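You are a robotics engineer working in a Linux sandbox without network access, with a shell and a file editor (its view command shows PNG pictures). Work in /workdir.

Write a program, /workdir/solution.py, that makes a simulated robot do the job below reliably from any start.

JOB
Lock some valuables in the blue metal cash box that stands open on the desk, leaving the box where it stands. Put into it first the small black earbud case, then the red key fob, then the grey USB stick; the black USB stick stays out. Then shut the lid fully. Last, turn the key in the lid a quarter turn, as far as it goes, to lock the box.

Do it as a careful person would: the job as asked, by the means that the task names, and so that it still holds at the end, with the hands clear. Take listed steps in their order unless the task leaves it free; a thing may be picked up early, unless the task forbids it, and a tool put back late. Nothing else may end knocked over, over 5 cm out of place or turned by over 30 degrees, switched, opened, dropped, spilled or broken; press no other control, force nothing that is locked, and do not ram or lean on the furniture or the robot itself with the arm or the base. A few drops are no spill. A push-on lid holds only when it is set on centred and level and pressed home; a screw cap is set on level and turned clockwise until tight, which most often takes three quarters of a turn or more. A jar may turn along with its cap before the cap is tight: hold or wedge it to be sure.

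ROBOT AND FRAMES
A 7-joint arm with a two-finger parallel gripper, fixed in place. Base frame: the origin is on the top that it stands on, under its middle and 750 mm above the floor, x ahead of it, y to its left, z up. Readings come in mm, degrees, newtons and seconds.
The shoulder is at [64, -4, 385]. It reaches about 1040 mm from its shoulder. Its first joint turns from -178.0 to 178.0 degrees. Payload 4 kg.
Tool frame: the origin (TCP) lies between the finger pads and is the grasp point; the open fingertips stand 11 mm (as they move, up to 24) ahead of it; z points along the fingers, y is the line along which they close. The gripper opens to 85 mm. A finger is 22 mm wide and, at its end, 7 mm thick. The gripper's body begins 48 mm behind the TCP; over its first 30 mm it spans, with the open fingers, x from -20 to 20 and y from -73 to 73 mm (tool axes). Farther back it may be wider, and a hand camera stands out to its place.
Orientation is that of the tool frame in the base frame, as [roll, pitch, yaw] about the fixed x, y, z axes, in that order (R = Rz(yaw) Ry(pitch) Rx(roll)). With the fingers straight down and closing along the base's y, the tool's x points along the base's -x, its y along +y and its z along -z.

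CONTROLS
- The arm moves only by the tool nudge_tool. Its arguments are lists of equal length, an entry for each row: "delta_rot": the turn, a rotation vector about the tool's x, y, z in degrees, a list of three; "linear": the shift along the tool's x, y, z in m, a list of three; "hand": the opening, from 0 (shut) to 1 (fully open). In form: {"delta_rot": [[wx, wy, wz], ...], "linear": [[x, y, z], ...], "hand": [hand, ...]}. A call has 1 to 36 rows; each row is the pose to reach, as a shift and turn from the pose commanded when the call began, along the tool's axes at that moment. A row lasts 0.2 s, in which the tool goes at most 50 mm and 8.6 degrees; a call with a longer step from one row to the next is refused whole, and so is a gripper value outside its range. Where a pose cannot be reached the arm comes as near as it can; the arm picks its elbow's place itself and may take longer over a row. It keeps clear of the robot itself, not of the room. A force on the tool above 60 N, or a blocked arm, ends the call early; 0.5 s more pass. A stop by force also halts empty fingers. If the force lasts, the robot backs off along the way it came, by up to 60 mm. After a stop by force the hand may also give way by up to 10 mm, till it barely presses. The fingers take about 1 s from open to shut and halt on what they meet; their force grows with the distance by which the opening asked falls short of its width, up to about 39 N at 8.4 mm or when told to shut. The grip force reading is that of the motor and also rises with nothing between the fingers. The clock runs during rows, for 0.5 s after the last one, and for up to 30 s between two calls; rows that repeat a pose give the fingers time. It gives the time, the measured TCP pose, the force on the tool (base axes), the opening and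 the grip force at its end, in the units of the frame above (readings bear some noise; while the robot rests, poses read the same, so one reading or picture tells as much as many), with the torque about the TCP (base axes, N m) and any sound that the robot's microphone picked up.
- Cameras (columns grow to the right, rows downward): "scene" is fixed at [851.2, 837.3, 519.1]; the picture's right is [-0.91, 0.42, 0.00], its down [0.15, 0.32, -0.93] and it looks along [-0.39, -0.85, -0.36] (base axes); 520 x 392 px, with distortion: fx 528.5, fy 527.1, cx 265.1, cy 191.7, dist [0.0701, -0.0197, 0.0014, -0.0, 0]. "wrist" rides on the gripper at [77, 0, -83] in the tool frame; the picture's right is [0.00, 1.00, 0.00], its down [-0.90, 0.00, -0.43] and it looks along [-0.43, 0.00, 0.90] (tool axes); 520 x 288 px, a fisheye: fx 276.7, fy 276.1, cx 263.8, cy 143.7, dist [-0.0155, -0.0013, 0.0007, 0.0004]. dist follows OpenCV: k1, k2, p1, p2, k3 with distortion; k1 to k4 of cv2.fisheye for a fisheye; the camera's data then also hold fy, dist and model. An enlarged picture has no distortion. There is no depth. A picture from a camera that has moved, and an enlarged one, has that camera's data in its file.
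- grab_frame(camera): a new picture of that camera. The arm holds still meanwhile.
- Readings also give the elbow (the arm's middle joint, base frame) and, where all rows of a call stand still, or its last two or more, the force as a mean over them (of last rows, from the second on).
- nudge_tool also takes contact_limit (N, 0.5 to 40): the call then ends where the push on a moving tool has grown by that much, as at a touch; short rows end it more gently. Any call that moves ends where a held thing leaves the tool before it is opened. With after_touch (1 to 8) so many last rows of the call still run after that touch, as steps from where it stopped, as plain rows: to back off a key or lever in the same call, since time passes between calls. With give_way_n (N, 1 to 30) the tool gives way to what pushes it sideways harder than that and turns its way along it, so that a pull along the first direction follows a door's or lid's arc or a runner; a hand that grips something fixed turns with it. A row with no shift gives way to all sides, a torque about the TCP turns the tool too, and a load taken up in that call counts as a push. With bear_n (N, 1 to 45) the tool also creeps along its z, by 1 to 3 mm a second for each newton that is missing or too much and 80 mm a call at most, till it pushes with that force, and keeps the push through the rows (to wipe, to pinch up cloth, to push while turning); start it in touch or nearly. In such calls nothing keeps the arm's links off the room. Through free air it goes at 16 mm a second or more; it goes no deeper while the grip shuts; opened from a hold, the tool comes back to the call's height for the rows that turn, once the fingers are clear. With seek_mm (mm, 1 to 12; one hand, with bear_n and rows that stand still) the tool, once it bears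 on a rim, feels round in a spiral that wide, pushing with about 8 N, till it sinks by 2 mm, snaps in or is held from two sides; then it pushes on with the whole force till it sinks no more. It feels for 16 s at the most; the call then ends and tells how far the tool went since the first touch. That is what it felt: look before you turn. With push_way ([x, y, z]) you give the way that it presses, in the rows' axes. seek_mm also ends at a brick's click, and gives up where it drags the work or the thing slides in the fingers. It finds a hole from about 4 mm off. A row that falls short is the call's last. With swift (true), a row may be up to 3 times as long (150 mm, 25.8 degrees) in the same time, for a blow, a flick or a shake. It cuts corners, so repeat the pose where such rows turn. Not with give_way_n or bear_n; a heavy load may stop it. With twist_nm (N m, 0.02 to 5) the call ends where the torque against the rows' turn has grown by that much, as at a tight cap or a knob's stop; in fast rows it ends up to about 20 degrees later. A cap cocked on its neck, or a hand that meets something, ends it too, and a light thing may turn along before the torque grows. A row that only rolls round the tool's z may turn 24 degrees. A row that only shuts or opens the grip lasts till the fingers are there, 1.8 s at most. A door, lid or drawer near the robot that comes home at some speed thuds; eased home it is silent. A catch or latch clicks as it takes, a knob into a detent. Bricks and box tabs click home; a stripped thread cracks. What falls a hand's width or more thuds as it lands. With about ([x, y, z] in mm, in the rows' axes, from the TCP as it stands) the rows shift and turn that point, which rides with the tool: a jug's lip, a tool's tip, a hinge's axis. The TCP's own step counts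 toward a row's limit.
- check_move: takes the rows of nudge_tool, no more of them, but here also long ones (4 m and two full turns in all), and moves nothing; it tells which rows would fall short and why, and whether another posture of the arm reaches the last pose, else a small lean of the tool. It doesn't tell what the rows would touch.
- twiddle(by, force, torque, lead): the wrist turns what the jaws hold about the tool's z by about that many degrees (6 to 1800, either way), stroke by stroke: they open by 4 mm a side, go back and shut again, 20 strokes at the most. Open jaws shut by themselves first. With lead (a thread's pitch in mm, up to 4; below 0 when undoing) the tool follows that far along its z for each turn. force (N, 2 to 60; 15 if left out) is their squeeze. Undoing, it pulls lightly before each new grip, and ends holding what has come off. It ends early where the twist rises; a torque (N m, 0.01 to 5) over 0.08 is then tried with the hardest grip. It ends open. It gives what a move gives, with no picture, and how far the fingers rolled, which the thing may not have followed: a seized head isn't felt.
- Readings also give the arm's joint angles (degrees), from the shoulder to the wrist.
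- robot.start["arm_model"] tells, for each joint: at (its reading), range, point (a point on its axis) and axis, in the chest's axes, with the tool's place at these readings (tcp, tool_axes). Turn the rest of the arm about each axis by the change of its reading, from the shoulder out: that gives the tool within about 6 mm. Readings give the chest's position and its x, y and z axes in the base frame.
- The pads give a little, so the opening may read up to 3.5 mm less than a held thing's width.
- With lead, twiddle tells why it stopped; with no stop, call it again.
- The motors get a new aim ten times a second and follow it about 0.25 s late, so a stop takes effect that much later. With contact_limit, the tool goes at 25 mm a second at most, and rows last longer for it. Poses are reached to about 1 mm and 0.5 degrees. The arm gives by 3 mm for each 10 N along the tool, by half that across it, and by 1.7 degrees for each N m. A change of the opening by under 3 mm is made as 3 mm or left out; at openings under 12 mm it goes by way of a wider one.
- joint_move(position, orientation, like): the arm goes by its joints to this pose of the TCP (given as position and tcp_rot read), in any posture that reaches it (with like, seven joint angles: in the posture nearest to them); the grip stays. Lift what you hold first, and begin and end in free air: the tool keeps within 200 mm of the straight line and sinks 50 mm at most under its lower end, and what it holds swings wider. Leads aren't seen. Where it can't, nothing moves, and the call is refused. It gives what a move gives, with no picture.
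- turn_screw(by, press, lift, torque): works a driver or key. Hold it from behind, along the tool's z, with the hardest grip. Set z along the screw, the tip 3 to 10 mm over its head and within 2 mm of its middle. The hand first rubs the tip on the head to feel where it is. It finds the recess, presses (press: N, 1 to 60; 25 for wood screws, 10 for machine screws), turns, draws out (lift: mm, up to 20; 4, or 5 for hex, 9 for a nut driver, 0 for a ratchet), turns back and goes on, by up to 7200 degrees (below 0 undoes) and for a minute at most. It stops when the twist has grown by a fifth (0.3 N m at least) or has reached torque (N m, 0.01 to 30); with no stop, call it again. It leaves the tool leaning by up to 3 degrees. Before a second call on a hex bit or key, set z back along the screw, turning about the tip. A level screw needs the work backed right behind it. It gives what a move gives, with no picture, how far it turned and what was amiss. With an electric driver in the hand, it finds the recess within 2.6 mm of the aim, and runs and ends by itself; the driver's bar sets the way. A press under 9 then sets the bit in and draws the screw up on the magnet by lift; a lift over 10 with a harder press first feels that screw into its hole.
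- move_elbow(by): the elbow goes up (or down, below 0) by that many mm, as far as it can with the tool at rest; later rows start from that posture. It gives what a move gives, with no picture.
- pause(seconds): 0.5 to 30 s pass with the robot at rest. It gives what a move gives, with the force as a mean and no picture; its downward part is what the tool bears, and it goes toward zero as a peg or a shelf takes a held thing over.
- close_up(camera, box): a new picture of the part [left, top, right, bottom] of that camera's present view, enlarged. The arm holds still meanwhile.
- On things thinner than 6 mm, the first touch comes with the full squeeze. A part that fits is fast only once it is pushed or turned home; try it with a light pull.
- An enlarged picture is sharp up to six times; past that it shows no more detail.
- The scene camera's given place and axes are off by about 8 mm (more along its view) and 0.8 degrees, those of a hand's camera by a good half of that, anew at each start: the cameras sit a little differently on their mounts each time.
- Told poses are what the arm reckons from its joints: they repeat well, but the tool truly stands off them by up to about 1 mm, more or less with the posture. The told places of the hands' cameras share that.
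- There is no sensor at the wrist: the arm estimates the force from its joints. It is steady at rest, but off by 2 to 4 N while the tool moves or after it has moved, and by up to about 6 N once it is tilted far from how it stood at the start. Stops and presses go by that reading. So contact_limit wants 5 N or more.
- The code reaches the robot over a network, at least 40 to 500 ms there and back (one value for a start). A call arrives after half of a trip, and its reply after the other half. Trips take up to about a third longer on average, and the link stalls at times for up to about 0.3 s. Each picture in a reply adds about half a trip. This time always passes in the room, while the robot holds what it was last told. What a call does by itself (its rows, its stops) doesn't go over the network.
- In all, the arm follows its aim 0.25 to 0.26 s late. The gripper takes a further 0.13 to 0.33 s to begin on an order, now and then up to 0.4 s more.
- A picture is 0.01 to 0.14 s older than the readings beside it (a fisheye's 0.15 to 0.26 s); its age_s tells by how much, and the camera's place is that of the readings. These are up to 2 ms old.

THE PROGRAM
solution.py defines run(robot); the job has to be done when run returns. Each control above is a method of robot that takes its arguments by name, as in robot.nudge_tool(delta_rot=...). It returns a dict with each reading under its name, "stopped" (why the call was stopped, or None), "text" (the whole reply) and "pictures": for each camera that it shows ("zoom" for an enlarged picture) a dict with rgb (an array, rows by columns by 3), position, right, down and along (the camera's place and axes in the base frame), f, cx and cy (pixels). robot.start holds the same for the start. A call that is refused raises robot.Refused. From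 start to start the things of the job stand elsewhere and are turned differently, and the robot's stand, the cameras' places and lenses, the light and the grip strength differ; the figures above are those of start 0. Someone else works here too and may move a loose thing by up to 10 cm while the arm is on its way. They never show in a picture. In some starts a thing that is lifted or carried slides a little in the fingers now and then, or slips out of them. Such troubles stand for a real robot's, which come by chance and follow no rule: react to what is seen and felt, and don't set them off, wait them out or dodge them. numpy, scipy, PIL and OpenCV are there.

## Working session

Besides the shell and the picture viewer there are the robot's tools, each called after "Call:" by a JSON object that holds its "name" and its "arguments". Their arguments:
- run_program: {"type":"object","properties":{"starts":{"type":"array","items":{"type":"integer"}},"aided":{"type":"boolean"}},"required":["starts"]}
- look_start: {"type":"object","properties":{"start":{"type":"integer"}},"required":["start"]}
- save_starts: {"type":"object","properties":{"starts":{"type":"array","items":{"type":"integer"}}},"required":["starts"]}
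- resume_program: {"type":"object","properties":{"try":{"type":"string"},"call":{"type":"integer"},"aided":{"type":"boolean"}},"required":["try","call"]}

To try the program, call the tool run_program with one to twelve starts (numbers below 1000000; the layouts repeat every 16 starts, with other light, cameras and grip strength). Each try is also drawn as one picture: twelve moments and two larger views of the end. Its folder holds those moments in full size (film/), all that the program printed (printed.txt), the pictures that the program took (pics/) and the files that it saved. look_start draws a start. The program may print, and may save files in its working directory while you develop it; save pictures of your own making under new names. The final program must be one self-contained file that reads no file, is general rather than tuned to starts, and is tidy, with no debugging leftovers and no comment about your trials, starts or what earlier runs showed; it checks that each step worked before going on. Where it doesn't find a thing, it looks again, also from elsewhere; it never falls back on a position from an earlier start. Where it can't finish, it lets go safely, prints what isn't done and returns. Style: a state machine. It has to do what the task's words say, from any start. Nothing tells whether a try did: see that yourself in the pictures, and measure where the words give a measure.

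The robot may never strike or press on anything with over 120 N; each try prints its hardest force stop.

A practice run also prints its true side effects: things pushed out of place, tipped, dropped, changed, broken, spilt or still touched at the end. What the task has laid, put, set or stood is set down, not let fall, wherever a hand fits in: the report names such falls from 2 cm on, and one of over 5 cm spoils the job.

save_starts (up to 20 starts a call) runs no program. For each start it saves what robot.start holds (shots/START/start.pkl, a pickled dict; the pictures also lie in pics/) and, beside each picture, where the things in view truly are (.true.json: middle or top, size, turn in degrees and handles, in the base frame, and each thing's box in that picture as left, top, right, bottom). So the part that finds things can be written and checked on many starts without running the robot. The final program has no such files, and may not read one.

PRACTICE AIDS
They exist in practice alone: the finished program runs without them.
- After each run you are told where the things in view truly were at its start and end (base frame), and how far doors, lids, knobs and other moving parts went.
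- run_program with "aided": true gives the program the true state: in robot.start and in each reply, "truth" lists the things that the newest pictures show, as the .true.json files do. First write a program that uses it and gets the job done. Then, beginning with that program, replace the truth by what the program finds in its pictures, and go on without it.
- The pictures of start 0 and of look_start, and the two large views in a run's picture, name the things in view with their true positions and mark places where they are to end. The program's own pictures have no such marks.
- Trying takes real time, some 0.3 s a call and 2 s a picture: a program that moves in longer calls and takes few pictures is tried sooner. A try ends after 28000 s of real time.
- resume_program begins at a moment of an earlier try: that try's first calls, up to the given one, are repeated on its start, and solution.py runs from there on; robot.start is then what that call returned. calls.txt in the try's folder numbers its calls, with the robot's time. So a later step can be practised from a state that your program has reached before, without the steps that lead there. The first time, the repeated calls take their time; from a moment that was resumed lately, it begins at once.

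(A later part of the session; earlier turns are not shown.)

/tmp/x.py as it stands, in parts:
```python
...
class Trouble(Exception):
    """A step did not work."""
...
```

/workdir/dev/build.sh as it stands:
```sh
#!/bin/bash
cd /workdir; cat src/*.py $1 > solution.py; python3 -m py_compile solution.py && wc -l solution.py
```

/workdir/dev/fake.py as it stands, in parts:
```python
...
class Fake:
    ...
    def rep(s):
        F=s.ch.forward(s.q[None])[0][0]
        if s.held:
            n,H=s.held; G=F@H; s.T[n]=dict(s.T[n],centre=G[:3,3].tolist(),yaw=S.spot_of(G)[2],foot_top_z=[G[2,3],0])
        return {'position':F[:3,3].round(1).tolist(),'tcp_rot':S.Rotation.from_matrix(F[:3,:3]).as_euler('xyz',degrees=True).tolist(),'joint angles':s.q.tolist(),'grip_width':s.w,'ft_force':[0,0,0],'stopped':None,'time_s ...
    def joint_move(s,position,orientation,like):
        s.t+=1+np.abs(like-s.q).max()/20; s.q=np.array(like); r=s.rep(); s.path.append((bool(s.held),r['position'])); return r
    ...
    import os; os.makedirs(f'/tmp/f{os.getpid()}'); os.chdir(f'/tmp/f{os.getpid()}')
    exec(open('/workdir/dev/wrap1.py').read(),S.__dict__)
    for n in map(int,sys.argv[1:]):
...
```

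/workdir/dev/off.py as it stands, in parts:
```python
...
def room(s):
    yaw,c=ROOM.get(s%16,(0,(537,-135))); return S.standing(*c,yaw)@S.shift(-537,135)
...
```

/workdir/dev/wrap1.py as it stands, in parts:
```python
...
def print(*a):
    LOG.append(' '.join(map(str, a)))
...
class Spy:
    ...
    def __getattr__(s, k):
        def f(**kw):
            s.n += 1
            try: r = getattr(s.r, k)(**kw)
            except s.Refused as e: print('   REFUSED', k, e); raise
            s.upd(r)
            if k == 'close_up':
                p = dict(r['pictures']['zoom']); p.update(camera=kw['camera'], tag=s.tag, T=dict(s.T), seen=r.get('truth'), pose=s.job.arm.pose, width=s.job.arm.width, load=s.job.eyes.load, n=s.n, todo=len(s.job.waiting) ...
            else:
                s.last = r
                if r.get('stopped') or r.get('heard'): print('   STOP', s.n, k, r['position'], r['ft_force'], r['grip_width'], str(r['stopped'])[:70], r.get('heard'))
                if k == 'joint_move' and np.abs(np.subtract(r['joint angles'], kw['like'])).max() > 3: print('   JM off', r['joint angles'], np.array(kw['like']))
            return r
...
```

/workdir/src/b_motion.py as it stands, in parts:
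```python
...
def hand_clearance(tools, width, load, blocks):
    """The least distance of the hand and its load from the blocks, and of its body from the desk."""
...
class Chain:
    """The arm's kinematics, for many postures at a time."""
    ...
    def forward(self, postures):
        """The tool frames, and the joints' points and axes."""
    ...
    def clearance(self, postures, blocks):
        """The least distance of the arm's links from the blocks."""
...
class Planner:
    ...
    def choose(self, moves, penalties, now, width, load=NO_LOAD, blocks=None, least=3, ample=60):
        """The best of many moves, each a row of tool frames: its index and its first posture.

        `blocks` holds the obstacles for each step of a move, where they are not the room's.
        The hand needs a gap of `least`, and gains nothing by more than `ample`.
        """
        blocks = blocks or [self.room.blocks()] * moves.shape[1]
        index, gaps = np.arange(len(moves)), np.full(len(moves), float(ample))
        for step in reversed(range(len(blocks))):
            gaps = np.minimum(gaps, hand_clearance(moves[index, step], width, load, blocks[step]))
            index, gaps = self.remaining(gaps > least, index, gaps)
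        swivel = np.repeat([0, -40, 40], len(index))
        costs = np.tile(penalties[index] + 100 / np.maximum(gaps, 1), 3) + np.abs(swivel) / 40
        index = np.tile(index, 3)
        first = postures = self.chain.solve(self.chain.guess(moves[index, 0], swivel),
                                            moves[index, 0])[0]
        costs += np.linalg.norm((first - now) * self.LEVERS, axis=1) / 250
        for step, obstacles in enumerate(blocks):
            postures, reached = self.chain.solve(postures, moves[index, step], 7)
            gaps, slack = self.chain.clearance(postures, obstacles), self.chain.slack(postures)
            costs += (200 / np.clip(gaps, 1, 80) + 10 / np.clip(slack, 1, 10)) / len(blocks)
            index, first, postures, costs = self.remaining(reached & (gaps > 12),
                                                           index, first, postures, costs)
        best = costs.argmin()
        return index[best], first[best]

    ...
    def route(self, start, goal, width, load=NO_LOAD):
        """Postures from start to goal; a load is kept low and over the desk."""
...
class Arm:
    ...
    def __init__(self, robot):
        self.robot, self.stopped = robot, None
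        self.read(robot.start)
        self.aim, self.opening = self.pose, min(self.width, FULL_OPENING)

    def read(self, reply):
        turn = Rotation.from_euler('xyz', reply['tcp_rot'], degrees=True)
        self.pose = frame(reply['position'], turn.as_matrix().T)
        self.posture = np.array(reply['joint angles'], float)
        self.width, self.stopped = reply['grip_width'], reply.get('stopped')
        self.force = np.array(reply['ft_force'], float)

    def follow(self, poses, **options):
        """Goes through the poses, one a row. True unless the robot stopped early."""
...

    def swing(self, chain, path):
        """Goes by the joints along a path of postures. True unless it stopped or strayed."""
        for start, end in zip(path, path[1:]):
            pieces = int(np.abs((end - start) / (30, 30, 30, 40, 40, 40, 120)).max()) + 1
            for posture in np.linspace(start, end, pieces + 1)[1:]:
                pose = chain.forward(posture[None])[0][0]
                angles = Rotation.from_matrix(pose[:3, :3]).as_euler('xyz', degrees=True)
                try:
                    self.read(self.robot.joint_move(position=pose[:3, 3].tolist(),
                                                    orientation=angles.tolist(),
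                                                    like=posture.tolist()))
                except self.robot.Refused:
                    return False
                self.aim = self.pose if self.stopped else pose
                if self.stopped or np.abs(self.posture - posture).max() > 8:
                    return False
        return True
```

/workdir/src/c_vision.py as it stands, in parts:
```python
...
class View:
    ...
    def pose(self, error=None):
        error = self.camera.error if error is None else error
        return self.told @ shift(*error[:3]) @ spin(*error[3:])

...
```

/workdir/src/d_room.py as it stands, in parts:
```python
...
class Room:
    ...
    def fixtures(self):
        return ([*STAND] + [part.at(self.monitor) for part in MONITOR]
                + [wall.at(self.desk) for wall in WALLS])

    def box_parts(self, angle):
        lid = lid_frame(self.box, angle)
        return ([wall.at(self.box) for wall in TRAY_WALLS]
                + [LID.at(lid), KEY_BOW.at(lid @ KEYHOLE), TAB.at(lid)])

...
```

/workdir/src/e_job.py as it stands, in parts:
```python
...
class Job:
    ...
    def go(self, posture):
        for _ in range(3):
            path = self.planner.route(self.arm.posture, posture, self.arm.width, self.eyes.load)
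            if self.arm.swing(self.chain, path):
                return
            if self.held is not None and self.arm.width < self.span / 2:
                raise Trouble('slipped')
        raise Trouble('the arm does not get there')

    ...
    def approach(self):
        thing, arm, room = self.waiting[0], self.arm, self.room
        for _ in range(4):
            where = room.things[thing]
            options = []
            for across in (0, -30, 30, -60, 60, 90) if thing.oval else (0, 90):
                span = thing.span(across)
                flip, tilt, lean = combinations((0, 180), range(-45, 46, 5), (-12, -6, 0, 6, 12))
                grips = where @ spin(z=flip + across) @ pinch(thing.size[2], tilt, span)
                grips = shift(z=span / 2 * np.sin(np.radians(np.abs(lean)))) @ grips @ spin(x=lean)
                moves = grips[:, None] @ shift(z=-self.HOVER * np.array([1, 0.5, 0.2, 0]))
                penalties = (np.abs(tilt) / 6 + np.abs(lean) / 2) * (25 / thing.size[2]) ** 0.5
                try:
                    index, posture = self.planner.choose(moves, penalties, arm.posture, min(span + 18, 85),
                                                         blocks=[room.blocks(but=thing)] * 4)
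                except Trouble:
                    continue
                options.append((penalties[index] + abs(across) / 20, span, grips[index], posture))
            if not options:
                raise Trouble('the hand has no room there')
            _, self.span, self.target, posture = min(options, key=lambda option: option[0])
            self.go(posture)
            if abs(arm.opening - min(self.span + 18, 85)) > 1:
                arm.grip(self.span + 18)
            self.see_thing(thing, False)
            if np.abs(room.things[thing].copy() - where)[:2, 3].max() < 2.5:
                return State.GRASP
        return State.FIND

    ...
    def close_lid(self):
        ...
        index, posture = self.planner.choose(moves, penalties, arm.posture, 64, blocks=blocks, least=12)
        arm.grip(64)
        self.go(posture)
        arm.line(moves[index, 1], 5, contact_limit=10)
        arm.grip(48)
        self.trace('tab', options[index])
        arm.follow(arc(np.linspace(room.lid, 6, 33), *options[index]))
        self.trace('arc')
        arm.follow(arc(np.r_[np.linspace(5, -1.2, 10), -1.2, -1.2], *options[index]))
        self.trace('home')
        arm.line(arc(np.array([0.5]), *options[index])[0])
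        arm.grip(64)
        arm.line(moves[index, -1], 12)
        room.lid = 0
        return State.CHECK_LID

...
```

View /workdir/pics/m.png

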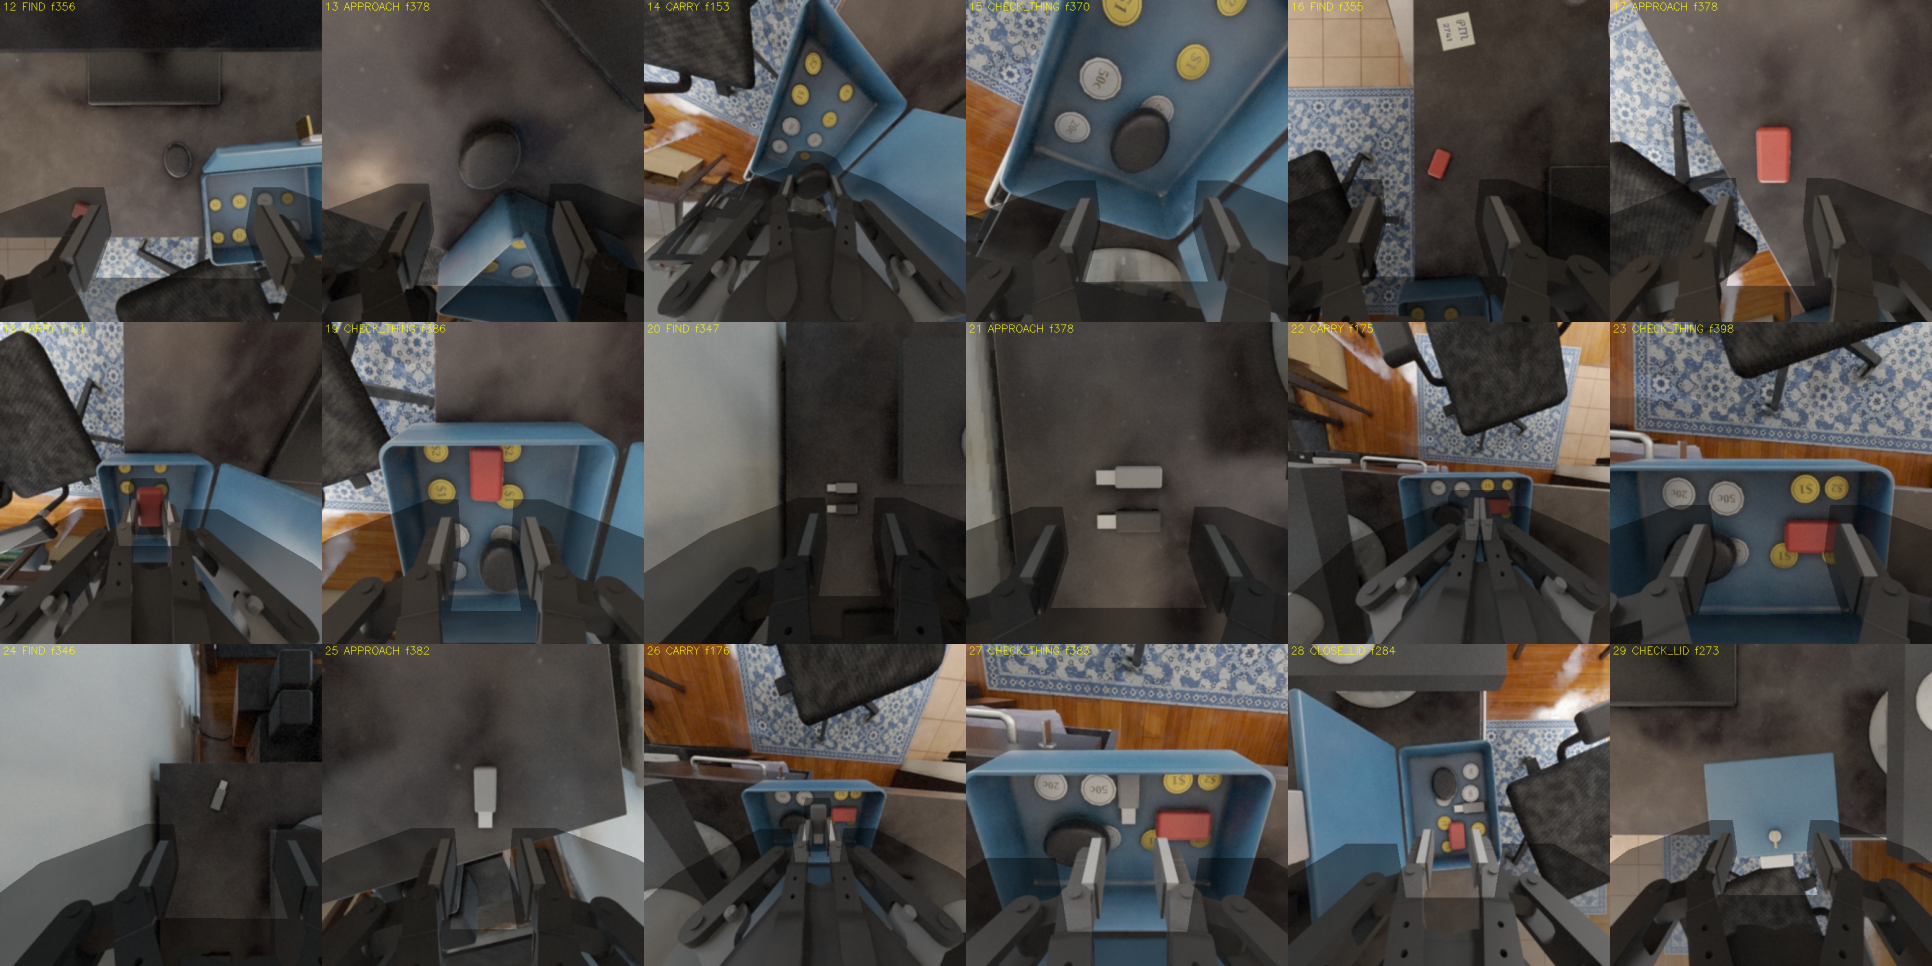

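```bash
cd /workdir && python3 - <<'E'
p='src/b_motion.py'; s=open(p).read()
a=s.index("    def swing(self")
s=s[:a]+'''    def swing(self, path):
        """Goes by the joints along a path of postures. True unless it stopped or strayed."""
        for start, end in zip(path, path[1:]):
            pieces = int(np.abs((end - start) / (30, 30, 30, 40, 40, 40, 75)).max()) + 1
            for before, after in itertools.pairwise(np.linspace(start, end, pieces + 1)):
                poses, joints, _ = self.chain.forward(np.linspace(before, after, 25))
                angles = Rotation.from_matrix(poses[-1, :3, :3]).as_euler('xyz', degrees=True)
                try:
                    self.read(self.robot.joint_move(position=poses[-1, :3, 3].tolist(),
                                                    orientation=angles.tolist(), like=after.tolist()))
                    self.aim = self.pose if self.stopped else poses[-1]
                except self.robot.Refused:
                    self.follow([*poses, poses[-1]])
                if (self.stopped or np.linalg.norm(self.elbow - joints[-1, 3]) > 45
                        or np.linalg.norm(self.pose[:3, 3] - poses[-1, :3, 3]) > 5):
                    return False
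        return True


'''
s=s.replace("self.robot, self.stopped = robot, None\n","self.robot, self.chain = robot, Chain(robot.start)\n")
s=s.replace("        self.force = np.array(reply['ft_force'], float)\n","        self.force, self.elbow = np.array(reply['ft_force']), np.array(reply['elbow'])\n")
s=s.replace("its index and its first posture.","its index, first posture and cost.").replace("return index[best], first[best]","return index[best], first[best], costs[best]")
open(p,'w').write(s)
p='src/e_job.py'; s=open(p).read()
s=s.replace("swing(self.chain, ","swing(").replace("index, posture = self.planner","index, posture, cost = self.planner")
s=s.replace("options.append((penalties[index] + abs(across) / 20, span","options.append((cost + abs(across) / (20 if thing.oval else 5), span")
s=s.replace("""        for _ in range(3):
            path = self.planner.route(self.arm.posture, posture, self.arm.width, self.eyes.load)
            if self.arm.swing(path):
                return
            if self.held is not None and self.arm.width < self.span / 2:
                raise Trouble('slipped')
""","""        for _ in range(5):
            path = self.planner.route(self.arm.posture, posture, self.arm.width, self.eyes.load)
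            if self.arm.swing(path):
                return
            if self.held is not None and 'left the tool' in str(self.arm.stopped):
                raise Trouble('slipped')
""")
s=s.replace("np.r_[np.linspace(5, -1.2, 10), -1.2, -1.2]","np.r_[np.linspace(5.3, -1.2, 16), -1.2, -1.2]")
open(p,'w').write(s)
p='dev/wrap1.py'; s=open(p).read()
s=s.replace("""            try: r = getattr(s.r, k)(**kw)
            except s.Refused as e: print('   REFUSED', k, e); raise
""","""            info = ''
            if k == 'joint_move' and s.job.room.desk is not None:
                j = s.job; Q = np.linspace(j.arm.posture, kw['like'], 12); F = j.chain.forward(Q)[0]; fx = j.room.fixtures()
                G = (fx[:1], fx[1:2], fx[3:7], fx[7:], j.room.box_parts(j.room.lid))
                info = 'plate/col/mon/wall/box hand %s arm %s sink %.0f %s -> %s %s' % (np.array([hand_clearance(F, j.arm.width, j.eyes.load, b).min() for b in G]).round(), np.array([j.chain.clearance(Q, b).min() for b in G]).round(), min(F[0, 2, 3], F[-1, 2, 3]) - F[:, 2, 3].min(), Q[0].round(), Q[-1].round(), F[-1, :3, 3].round())
            try: r = getattr(s.r, k)(**kw)
            except s.Refused as e: print('   REFUSED', k, e, info); raise
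            if info: print('   jm', s.n, info, round(r['time_s'] - s.last['time_s'], 1))
""")
s=s.replace("if k == 'joint_move' and np.abs(np.subtract(r['joint angles'], kw['like'])).max() > 3: print('   JM off', r['joint angles'], np.array(kw['like']))","""if k == 'joint_move':
                    d = np.linalg.norm(s.job.chain.forward(np.array([kw['like']]))[1][0, 3] - r['elbow'])
                    if d > 25: print('   JM off', round(d), r['joint angles'], np.array(kw['like']))""")
open(p,'w').write(s)
p='dev/fake.py'; s=open(p).read()
s=s.replace("'stopped':None,","'stopped':None,'elbow':s.ch.forward(s.q[None])[1][0,3].tolist(),")
open(p,'w').write(s)
E
cd dev; python3 fake.py 9 | grep -E "^GRASP|TROUBLE|Error"|cut -c1-120;  ./build.sh dev/wrap1.py; python3 --version
```

```text
GRASP 33 62 [480.5  58.1  91.6] [ 8. 57.  0. 83. -0. 65.  0.] w 80.0 F [0 0 0]
GRASP 51 99 [613.  152.  100.9] [ 15.  55.   0.  78.  -0.  47. -37.] w 46.0 F [0 0 0]
GRASP 73 143 [ 154.8 -222.    96.7] [ -42.   40.   13.  138.   16.   12. -143.] w 74.0 F [0 0 0]
956 solution.py
Python 3.13.15
```

Call:
{"name": "run_program", "arguments": {"starts": [1,2,4,5,8,9], "aided": true}}

```text
start 1: the program ran to its end; ended at 281 s after 124 calls; force stops 0; side effects: none; picture: runs/015_start1/film.png
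truly, at the start (base frame, mm): earbud case middle [703.0, 10.0, 13.0], turned 90.0 degrees; cash box middle [391.0, 88.0, 30.0], turned 169.0 degrees; key fob middle [615.0, 161.0, 6.0], turned 86.0 degrees; USB stick middle [180.0, -222.0, 4.0], turned 180.0 degrees; cash box lid middle [372.0, -5.0, 138.0], turned to 100.0 degrees (shut 0.0, open 100.0); monitor middle [537.0, -135.0, 211.0], turned 180.0 degrees; USB stick middle [220.0, -222.0, 4.0], turned 180.0 degrees
truly, at the end (base frame, mm): cash box middle [392.0, 88.0, 30.0], turned 171.0 degrees; cash box lid middle [392.0, 89.0, 65.0], turned to -0.0 degrees (shut 0.0, open 100.0); cash box key middle [399.0, 132.0, 82.0], turned to -0.0 degrees (shut 0.0, open 90.0); monitor middle [537.0, -135.0, 211.0], turned 180.0 degrees; desk drawer key middle [255.0, 203.0, -78.0], turned to 0.0 degrees (shut 0.0, open 90.0); USB stick middle [220.0, -222.0, 4.0], turned 180.0 degrees; desk drawer middle [126.0, 39.0, -113.0], slid to 0.0 (shut 0.0, open 320.0)
truly, parts that move: cash box lid turns from 0 (shut) to 100 (open) degrees: 100 at the start, -0 to 100 on the way, -0 at the end; cash box key turns from 0 (shut) to 90 (open) degrees: 90 at the start, -0 to 90 on the way, -0 at the end; desk drawer key turns from 0 (shut) to 90 (open) degrees: 0 at the start, 0 to 0 on the way, 0 at the end; monitor power point switch turns from -8 (shut) to 8 (open) degrees: 8 at the start, 8 to 8 on the way, 8 at the end; desk drawer slides from 0 (shut) to 320 (open) mm: 0 at the start, 0 to 0 on the way, 0 at the end

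start 2: the program ran to its end; ended at 291 s after 123 calls; force stops 0; side effects: none; picture: runs/015_start2/film.png
truly, at the start (base frame, mm): earbud case middle [576.0, -2.0, 13.0], turned 173.0 degrees; cash box middle [402.0, 84.0, 30.0], turned -147.0 degrees; key fob middle [825.0, 8.0, 6.0], turned -168.0 degrees; USB stick middle [180.0, -222.0, 4.0], turned 180.0 degrees; cash box lid middle [454.0, 4.0, 138.0], turned to 100.0 degrees (shut 0.0, open 100.0); cash box key middle [467.0, -15.0, 178.0], turned to 90.0 degrees (shut 0.0, open 90.0); monitor middle [537.0, -135.0, 211.0], turned 180.0 degrees; coin middle [436.0, 90.0, 5.0], turned -144.0 degrees; coin middle [395.0, 67.0, 5.0], turned -151.0 degrees; coin middle [361.0, 43.0, 6.0], turned -143.0 degrees; coin middle [473.0, 116.0, 6.0], turned -143.0 degrees; coin middle [369.0, 111.0, 5.0], turned -143.0 degrees; coin middle [407.0, 145.0, 5.0], turned -143.0 degrees; coin middle [326.0, 88.0, 5.0], turned -151.0 degrees; coin middle [439.0, 168.0, 6.0], turned -151.0 degrees; monitor cord middle [653.0, -241.0, 57.0]
truly, at the end (base frame, mm): cash box middle [405.0, 85.0, 30.0], turned -145.0 degrees; cash box lid middle [404.0, 86.0, 65.0], turned to -0.0 degrees (shut 0.0, open 100.0); cash box key middle [379.0, 122.0, 82.0], turned to 0.0 degrees (shut 0.0, open 90.0); monitor middle [537.0, -135.0, 211.0], turned 180.0 degrees; desk drawer key middle [255.0, 203.0, -78.0], turned to 0.0 degrees (shut 0.0, open 90.0); USB stick middle [220.0, -222.0, 4.0], turned 180.0 degrees; monitor cord middle [653.0, -241.0, 57.0]; desk drawer middle [126.0, 39.0, -113.0], slid to 0.0 (shut 0.0, open 320.0)
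truly, parts that move: cash box lid turns from 0 (shut) to 100 (open) degrees: 100 at the start, -0 to 100 on the way, -0 at the end; cash box key turns from 0 (shut) to 90 (open) degrees: 90 at the start, -0 to 90 on the way, 0 at the end; desk drawer key turns from 0 (shut) to 90 (open) degrees: 0 at the start, 0 to 0 on the way, 0 at the end; desk drawer slides from 0 (shut) to 320 (open) mm: 0 at the start, 0 to 0 on the way, 0 at the end

start 4: the program ran to its end; ended at 276 s after 122 calls; force stops 0; side effects: none; picture: runs/015_start4/film.png
truly, at the start (base frame, mm): earbud case middle [651.0, -342.0, 13.0], turned -148.0 degrees; cash box middle [281.0, -88.0, 30.0], turned 152.0 degrees; key fob middle [503.0, -321.0, 6.0], turned 79.0 degrees; USB stick middle [6.0, -249.0, 4.0], turned 135.0 degrees; cash box lid middle [236.0, -172.0, 138.0], turned to 100.0 degrees (shut 0.0, open 100.0); cash box key middle [225.0, -193.0, 178.0], turned to 90.0 degrees (shut 0.0, open 90.0); monitor middle [320.0, -440.0, 211.0], turned 135.0 degrees; coin middle [343.0, -135.0, 6.0], turned 156.0 degrees; coin middle [372.0, -81.0, 6.0], turned 147.0 degrees; coin middle [302.0, -115.0, 5.0], turned 154.0 degrees; coin middle [337.0, -63.0, 5.0], turned 156.0 degrees; coin middle [262.0, -91.0, 5.0], turned 148.0 degrees; coin middle [288.0, -46.0, 5.0], turned 156.0 degrees; coin middle [225.0, -72.0, 6.0], turned 155.0 degrees
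truly, at the end (base frame, mm): cash box middle [285.0, -90.0, 30.0], turned 155.0 degrees; cash box lid middle [286.0, -88.0, 65.0], turned to -0.0 degrees (shut 0.0, open 100.0); cash box key middle [304.0, -49.0, 82.0], turned to 0.0 degrees (shut 0.0, open 90.0); monitor middle [320.0, -440.0, 211.0], turned 135.0 degrees; desk drawer key middle [359.0, -1.0, -78.0], turned to 0.0 degrees (shut 0.0, open 90.0); USB stick middle [34.0, -277.0, 4.0], turned 135.0 degrees; desk drawer middle [152.0, -26.0, -113.0], slid to 0.0 (shut 0.0, open 320.0)
truly, parts that move: cash box lid turns from 0 (shut) to 100 (open) degrees: 100 at the start, -0 to 100 on the way, -0 at the end; cash box key turns from 0 (shut) to 90 (open) degrees: 90 at the start, -0 to 90 on the way, 0 at the end; desk drawer key turns from 0 (shut) to 90 (open) degrees: 0 at the start, 0 to 0 on the way, 0 at the end; desk drawer slides from 0 (shut) to 320 (open) mm: 0 at the start, 0 to 0 on the way, 0 at the end

start 5: the program ran to its end; ended at 342 s after 142 calls; force stops 0; side effects: none; picture: runs/015_start5/film.png
truly, at the start (base frame, mm): earbud case middle [744.0, 32.0, 13.0], turned -161.0 degrees; cash box middle [384.0, 85.0, 30.0], turned -81.0 degrees; key fob middle [615.0, 120.0, 6.0], turned -138.0 degrees; USB stick middle [180.0, -222.0, 4.0], turned 180.0 degrees; cash box lid middle [478.0, 99.0, 138.0], turned to 100.0 degrees (shut 0.0, open 100.0); cash box key middle [501.0, 103.0, 178.0], turned to 90.0 degrees (shut 0.0, open 90.0); monitor middle [537.0, -135.0, 211.0], turned 180.0 degrees; coin middle [384.0, 163.0, 6.0], turned -77.0 degrees; coin middle [393.0, 118.0, 5.0], turned -79.0 degrees
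truly, at the end (base frame, mm): cash box middle [389.0, 91.0, 30.0], turned -77.0 degrees; cash box lid middle [387.0, 90.0, 65.0], turned to -0.0 degrees (shut 0.0, open 100.0); cash box key middle [345.0, 80.0, 82.0], turned to 0.1 degrees (shut 0.0, open 90.0); monitor middle [537.0, -135.0, 211.0], turned 180.0 degrees; desk drawer key middle [255.0, 203.0, -78.0], turned to 0.0 degrees (shut 0.0, open 90.0); USB stick middle [220.0, -222.0, 4.0], turned 180.0 degrees; monitor cord middle [652.0, -242.0, 57.0]; desk drawer middle [126.0, 39.0, -113.0], slid to 0.0 (shut 0.0, open 320.0)
truly, parts that move: cash box lid turns from 0 (shut) to 100 (open) degrees: 100 at the start, -0 to 100 on the way, -0 at the end; cash box key turns from 0 (shut) to 90 (open) degrees: 90 at the start, -0 to 90 on the way, 0.1 at the end; desk drawer key turns from 0 (shut) to 90 (open) degrees: 0 at the start, 0 to 0 on the way, 0 at the end; desk drawer slides from 0 (shut) to 320 (open) mm: 0 at the start, 0 to 0 on the way, 0 at the end

start 8: the program ran to its end; ended at 296 s after 129 calls; force stops 0; side effects: none; picture: runs/015_start8/film.png
truly, at the start (base frame, mm): earbud case middle [131.0, -813.0, 13.0], turned 29.0 degrees; cash box middle [95.0, -345.0, 30.0], turned 18.0 degrees; key fob middle [68.0, -582.0, 6.0], turned 128.0 degrees; USB stick middle [-222.0, -180.0, 4.0], turned 90.0 degrees; cash box lid middle [65.0, -255.0, 138.0], turned to 100.0 degrees (shut 0.0, open 100.0)
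truly, at the end (base frame, mm): cash box middle [93.0, -346.0, 30.0], turned 21.0 degrees; cash box lid middle [94.0, -348.0, 65.0], turned to -0.0 degrees (shut 0.0, open 100.0); cash box key middle [109.0, -388.0, 82.0], turned to 0.0 degrees (shut 0.0, open 90.0); monitor middle [-135.0, -537.0, 211.0], turned 90.0 degrees; desk drawer key middle [203.0, -255.0, -78.0], turned to 0.0 degrees (shut 0.0, open 90.0); desk drawer middle [39.0, -126.0, -113.0], slid to 0.0 (shut 0.0, open 320.0); USB stick middle [-222.0, -220.0, 4.0], turned 90.0 degrees
truly, parts that move: cash box lid turns from 0 (shut) to 100 (open) degrees: 100 at the start, -0 to 100 on the way, -0 at the end; cash box key turns from 0 (shut) to 90 (open) degrees: 90 at the start, -0 to 90 on the way, 0 at the end; desk drawer key turns from 0 (shut) to 90 (open) degrees: 0 at the start, 0 to 0 on the way, 0 at the end; desk drawer slides from 0 (shut) to 320 (open) mm: 0 at the start, 0 to 0 on the way, 0 at the end

start 9: the program ran to its end; ended at 184 s after 82 calls; force stops 0; side effects: none; picture: runs/015_start9/film.png
truly, at the start (base frame, mm): earbud case middle [444.0, 53.0, 13.0], turned -82.0 degrees; cash box middle [297.0, 141.0, 30.0], turned -175.0 degrees; key fob middle [613.0, 152.0, 6.0], turned -22.0 degrees; USB stick middle [130.0, -222.0, 4.0], turned 180.0 degrees; cash box lid middle [305.0, 46.0, 138.0], turned to 100.0 degrees (shut 0.0, open 100.0); monitor middle [487.0, -135.0, 211.0], turned 180.0 degrees; monitor power point switch middle [640.0, -337.0, 202.0], turned to 8.0 degrees (shut -8.0, open 8.0); monitor plug middle [640.0, -329.0, 150.0], turned 180.0 degrees; monitor cord middle [602.0, -242.0, 57.0]
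truly, at the end (base frame, mm): earbud case middle [309.0, 163.0, 18.0], turned 5.0 degrees; cash box middle [297.0, 141.0, 30.0], turned -175.0 degrees; key fob middle [241.0, 137.0, 13.0], turned 5.0 degrees; USB stick middle [254.0, 40.0, 4.0], turned -118.0 degrees; cash box lid middle [305.0, 46.0, 138.0], turned to 100.0 degrees (shut 0.0, open 100.0); cash box key middle [307.0, 23.0, 178.0], turned to 90.0 degrees (shut 0.0, open 90.0); monitor middle [487.0, -135.0, 211.0], turned 180.0 degrees; coin middle [242.0, 124.0, 6.0], turned -172.0 degrees; coin middle [283.0, 129.0, 5.0], turned -179.0 degrees; coin middle [330.0, 130.0, 5.0], turned -172.0 degrees; coin middle [375.0, 136.0, 6.0], turned -171.0 degrees; coin middle [280.0, 180.0, 5.0], turned -171.0 degrees; coin middle [232.0, 180.0, 5.0], turned -179.0 degrees; USB stick middle [170.0, -222.0, 4.0], turned 180.0 degrees
truly, parts that move: cash box lid turns from 0 (shut) to 100 (open) degrees: 100 at the start, 100 to 100 on the way, 100 at the end; monitor power point switch turns from -8 (shut) to 8 (open) degrees: 8 at the start, 8 to 8 on the way, 8 at the end; cash box key turns from 0 (shut) to 90 (open) degrees: 90 at the start, 90 to 90 on the way, 90 at the end; desk drawer key turns from 0 (shut) to 90 (open) degrees: 0 at the start, 0 to 0 on the way, 0 at the end; desk drawer slides from 0 (shut) to 320 (open) mm: 0 at the start, 0 to 0 on the way, 0 at the end
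```

```bash
cd /workdir; ls; ls runs | tail -20; wc -l src/*.py dev/*.py; cat src/a_geometry.py
```

```text
__pycache__
dev
pics
runs
shots
solution.py
src
start0
007_start0
007_start3
007_start7
011_start0
012_start0
013_start0
014_start1
014_start2
014_start3
014_start4
014_start5
014_start7
014_start8
014_start9
015_start1
015_start2
015_start4
015_start5
015_start8
015_start9
  142 src/a_geometry.py
  262 src/b_motion.py
  122 src/c_vision.py
   58 src/d_room.py
  289 src/e_job.py
   46 dev/base.py
   36 dev/fake.py
   20 dev/geo.py
   45 dev/kin.py
   20 dev/mont.py
   38 dev/off.py
   31 dev/t1.py
   71 dev/t2.py
   88 dev/t3.py
   22 dev/t4.py
    8 dev/t5.py
   83 dev/wrap1.py
   20 dev/x1.py
 1401 total
"""Lock an earbud case, a key fob and a grey USB stick in the cash box.

Lengths are in mm and angles in degrees. A frame is a 4 x 4 matrix in the
robot's base frame, whose z = 0 is the desk top. The constants are the sizes of
the parts; where the parts stand is found in the pictures.
"""
import collections
import enum
import itertools
from typing import NamedTuple

import cv2
import numpy as np
from scipy import ndimage, optimize, sparse, spatial
from scipy.spatial.transform import Rotation


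class Trouble(Exception):
    """A step did not work."""


# ---------------------------------------------------------------- geometry

def frame(origin, axes):
    result = np.eye(4)
    result[:3, :3], result[:3, 3] = np.transpose(axes), origin
    return result


def shift(x=0.0, y=0.0, z=0.0):
    offset = np.stack(np.broadcast_arrays(x, y, z), -1)
    result = np.tile(np.eye(4), offset.shape[:-1] + (1, 1))
    result[..., :3, 3] = offset
    return result


def spin(x=0.0, y=0.0, z=0.0):
    """The frame turned by a rotation vector."""
    vector = np.stack(np.broadcast_arrays(x, y, z), -1)
    result = np.tile(np.eye(4), vector.shape[:-1] + (1, 1))
    turn = Rotation.from_rotvec(np.radians(vector.reshape(-1, 3)))
    result[..., :3, :3] = turn.as_matrix().reshape(vector.shape[:-1] + (3, 3))
    return result


def standing(x, y, yaw):
    """The frame of something that stands on the desk."""
    return shift(x, y) @ spin(z=yaw)


def spot_of(where):
    """The x, y and yaw of a frame."""
    return np.array([*where[:2, 3], np.degrees(np.arctan2(where[1, 0], where[0, 0]))])


def placed(where, points):
    return np.asarray(points) @ np.swapaxes(where[..., :3, :3], -1, -2) + where[..., None, :3, 3]


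def turn_vector(where):
    return Rotation.from_matrix(where[..., :3, :3]).as_rotvec(degrees=True)


def wrapped(angle, period=360):
    return (angle + period / 2) % period - period / 2


def combinations(*choices):
    """One array for each list of choices; together they hold every combination."""
    return np.array(list(itertools.product(*choices)), float).T


class Block(NamedTuple):
    """A cuboid. Its corners are rounded by `corner` in plan and by `edge` in height."""
    low: tuple
    high: tuple
    corner: float = 0.0
    edge: float = 0.0
    where: np.ndarray = np.eye(4)

    def at(self, where):
        return self._replace(where=where)

    def grown(self, margin):
        return self._replace(low=np.subtract(self.low, margin), high=np.add(self.high, margin))

    def hull(self):
        """Points whose convex hull is the block."""
        quarter = np.linspace(0, np.pi / 2, 5) if self.corner else [0]
        *side, around, up = combinations((-1, 1), (-1, 1), (-1, 1), quarter, quarter[::2])
        side = np.transpose(side)
        reach = self.corner - self.edge * (1 - np.cos(up))
        inset = np.column_stack([self.corner - reach * np.cos(around),
                                 self.corner - reach * np.sin(around),
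                                 self.edge * (1 - np.sin(up))])
        return placed(self.where, np.where(side > 0, self.high, self.low) - side * inset)

    def distance(self, points):
        """The distance of points from the block, below 0 inside it."""
        middle = placed(self.where, [np.add(self.high, self.low) / 2])[0]
        local = self.where[:3, :3].T @ (points.reshape(-1, 3) - middle).T
        beyond = np.abs(local) - np.subtract(self.high, self.low)[:, None] / 2
        outside = np.sqrt((np.maximum(beyond, 0) ** 2).sum(0))
        return (outside + np.minimum(beyond.max(0), 0)).reshape(points.shape[:-1])


DOWN = spin(y=180)
RANDOM = np.random.default_rng(0)

# The cash box: x runs along the hinge, y towards it.
TRAY = Block((-100, -74.5, 0), (100, 74.5, 60), 10, 1)
TRAY_WALLS = (Block((-100, -75, 0), (100, -72, 60)), Block((-100, 72, 0), (100, 78, 62)),
              Block((-100, -75, 0), (-97, 75, 60)), Block((97, -75, 0), (100, 75, 60)))
TRAY_FLOOR = 5
HINGE = shift(0, 77, 61)
LID = Block((-100, -152, 0), (100, -2, 9), 3, 3)
LID_OPEN = 100
TAB = Block((-25, -172, 2.5), (25, -152, 8.5))
KEYHOLE = shift(0, -122, 0)
KEY_BOW = Block((-1.5, -12, 13), (1.5, 12, 37))

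# The desk and the monitor: y points to the user.
DESK = Block((-600, -260, -30), (600, 260, 0))
WALLS = (Block((-2000, -500, 0), (2000, -270, 2000)), Block((610, -500, 0), (900, 2000, 2000)),
         Block((-900, -500, 0), (-650, 2000, 2000)))
SCREEN = Block((-270, -9, 100), (270, 9, 422))
MONITOR = (SCREEN, Block((-210, -45, 120), (210, -9, 400)), Block((-35, -78, 0), (35, -9, 300)),
           Block((-118, -111, 0), (118, 59, 12)))

# The robot's own plate, column and post.
STAND = (Block((-85, -132, 0), (118, 217, 100)), Block((14, -46, 0), (106, 46, 435)),
         Block((-78, 144, 0), (-22, 200, 1500)))


def lid_frame(box, angle):
    return box @ HINGE @ spin(x=-np.asarray(angle))


def key_frame(box, turn):
    return lid_frame(box, 0) @ KEYHOLE @ spin(z=turn)
```

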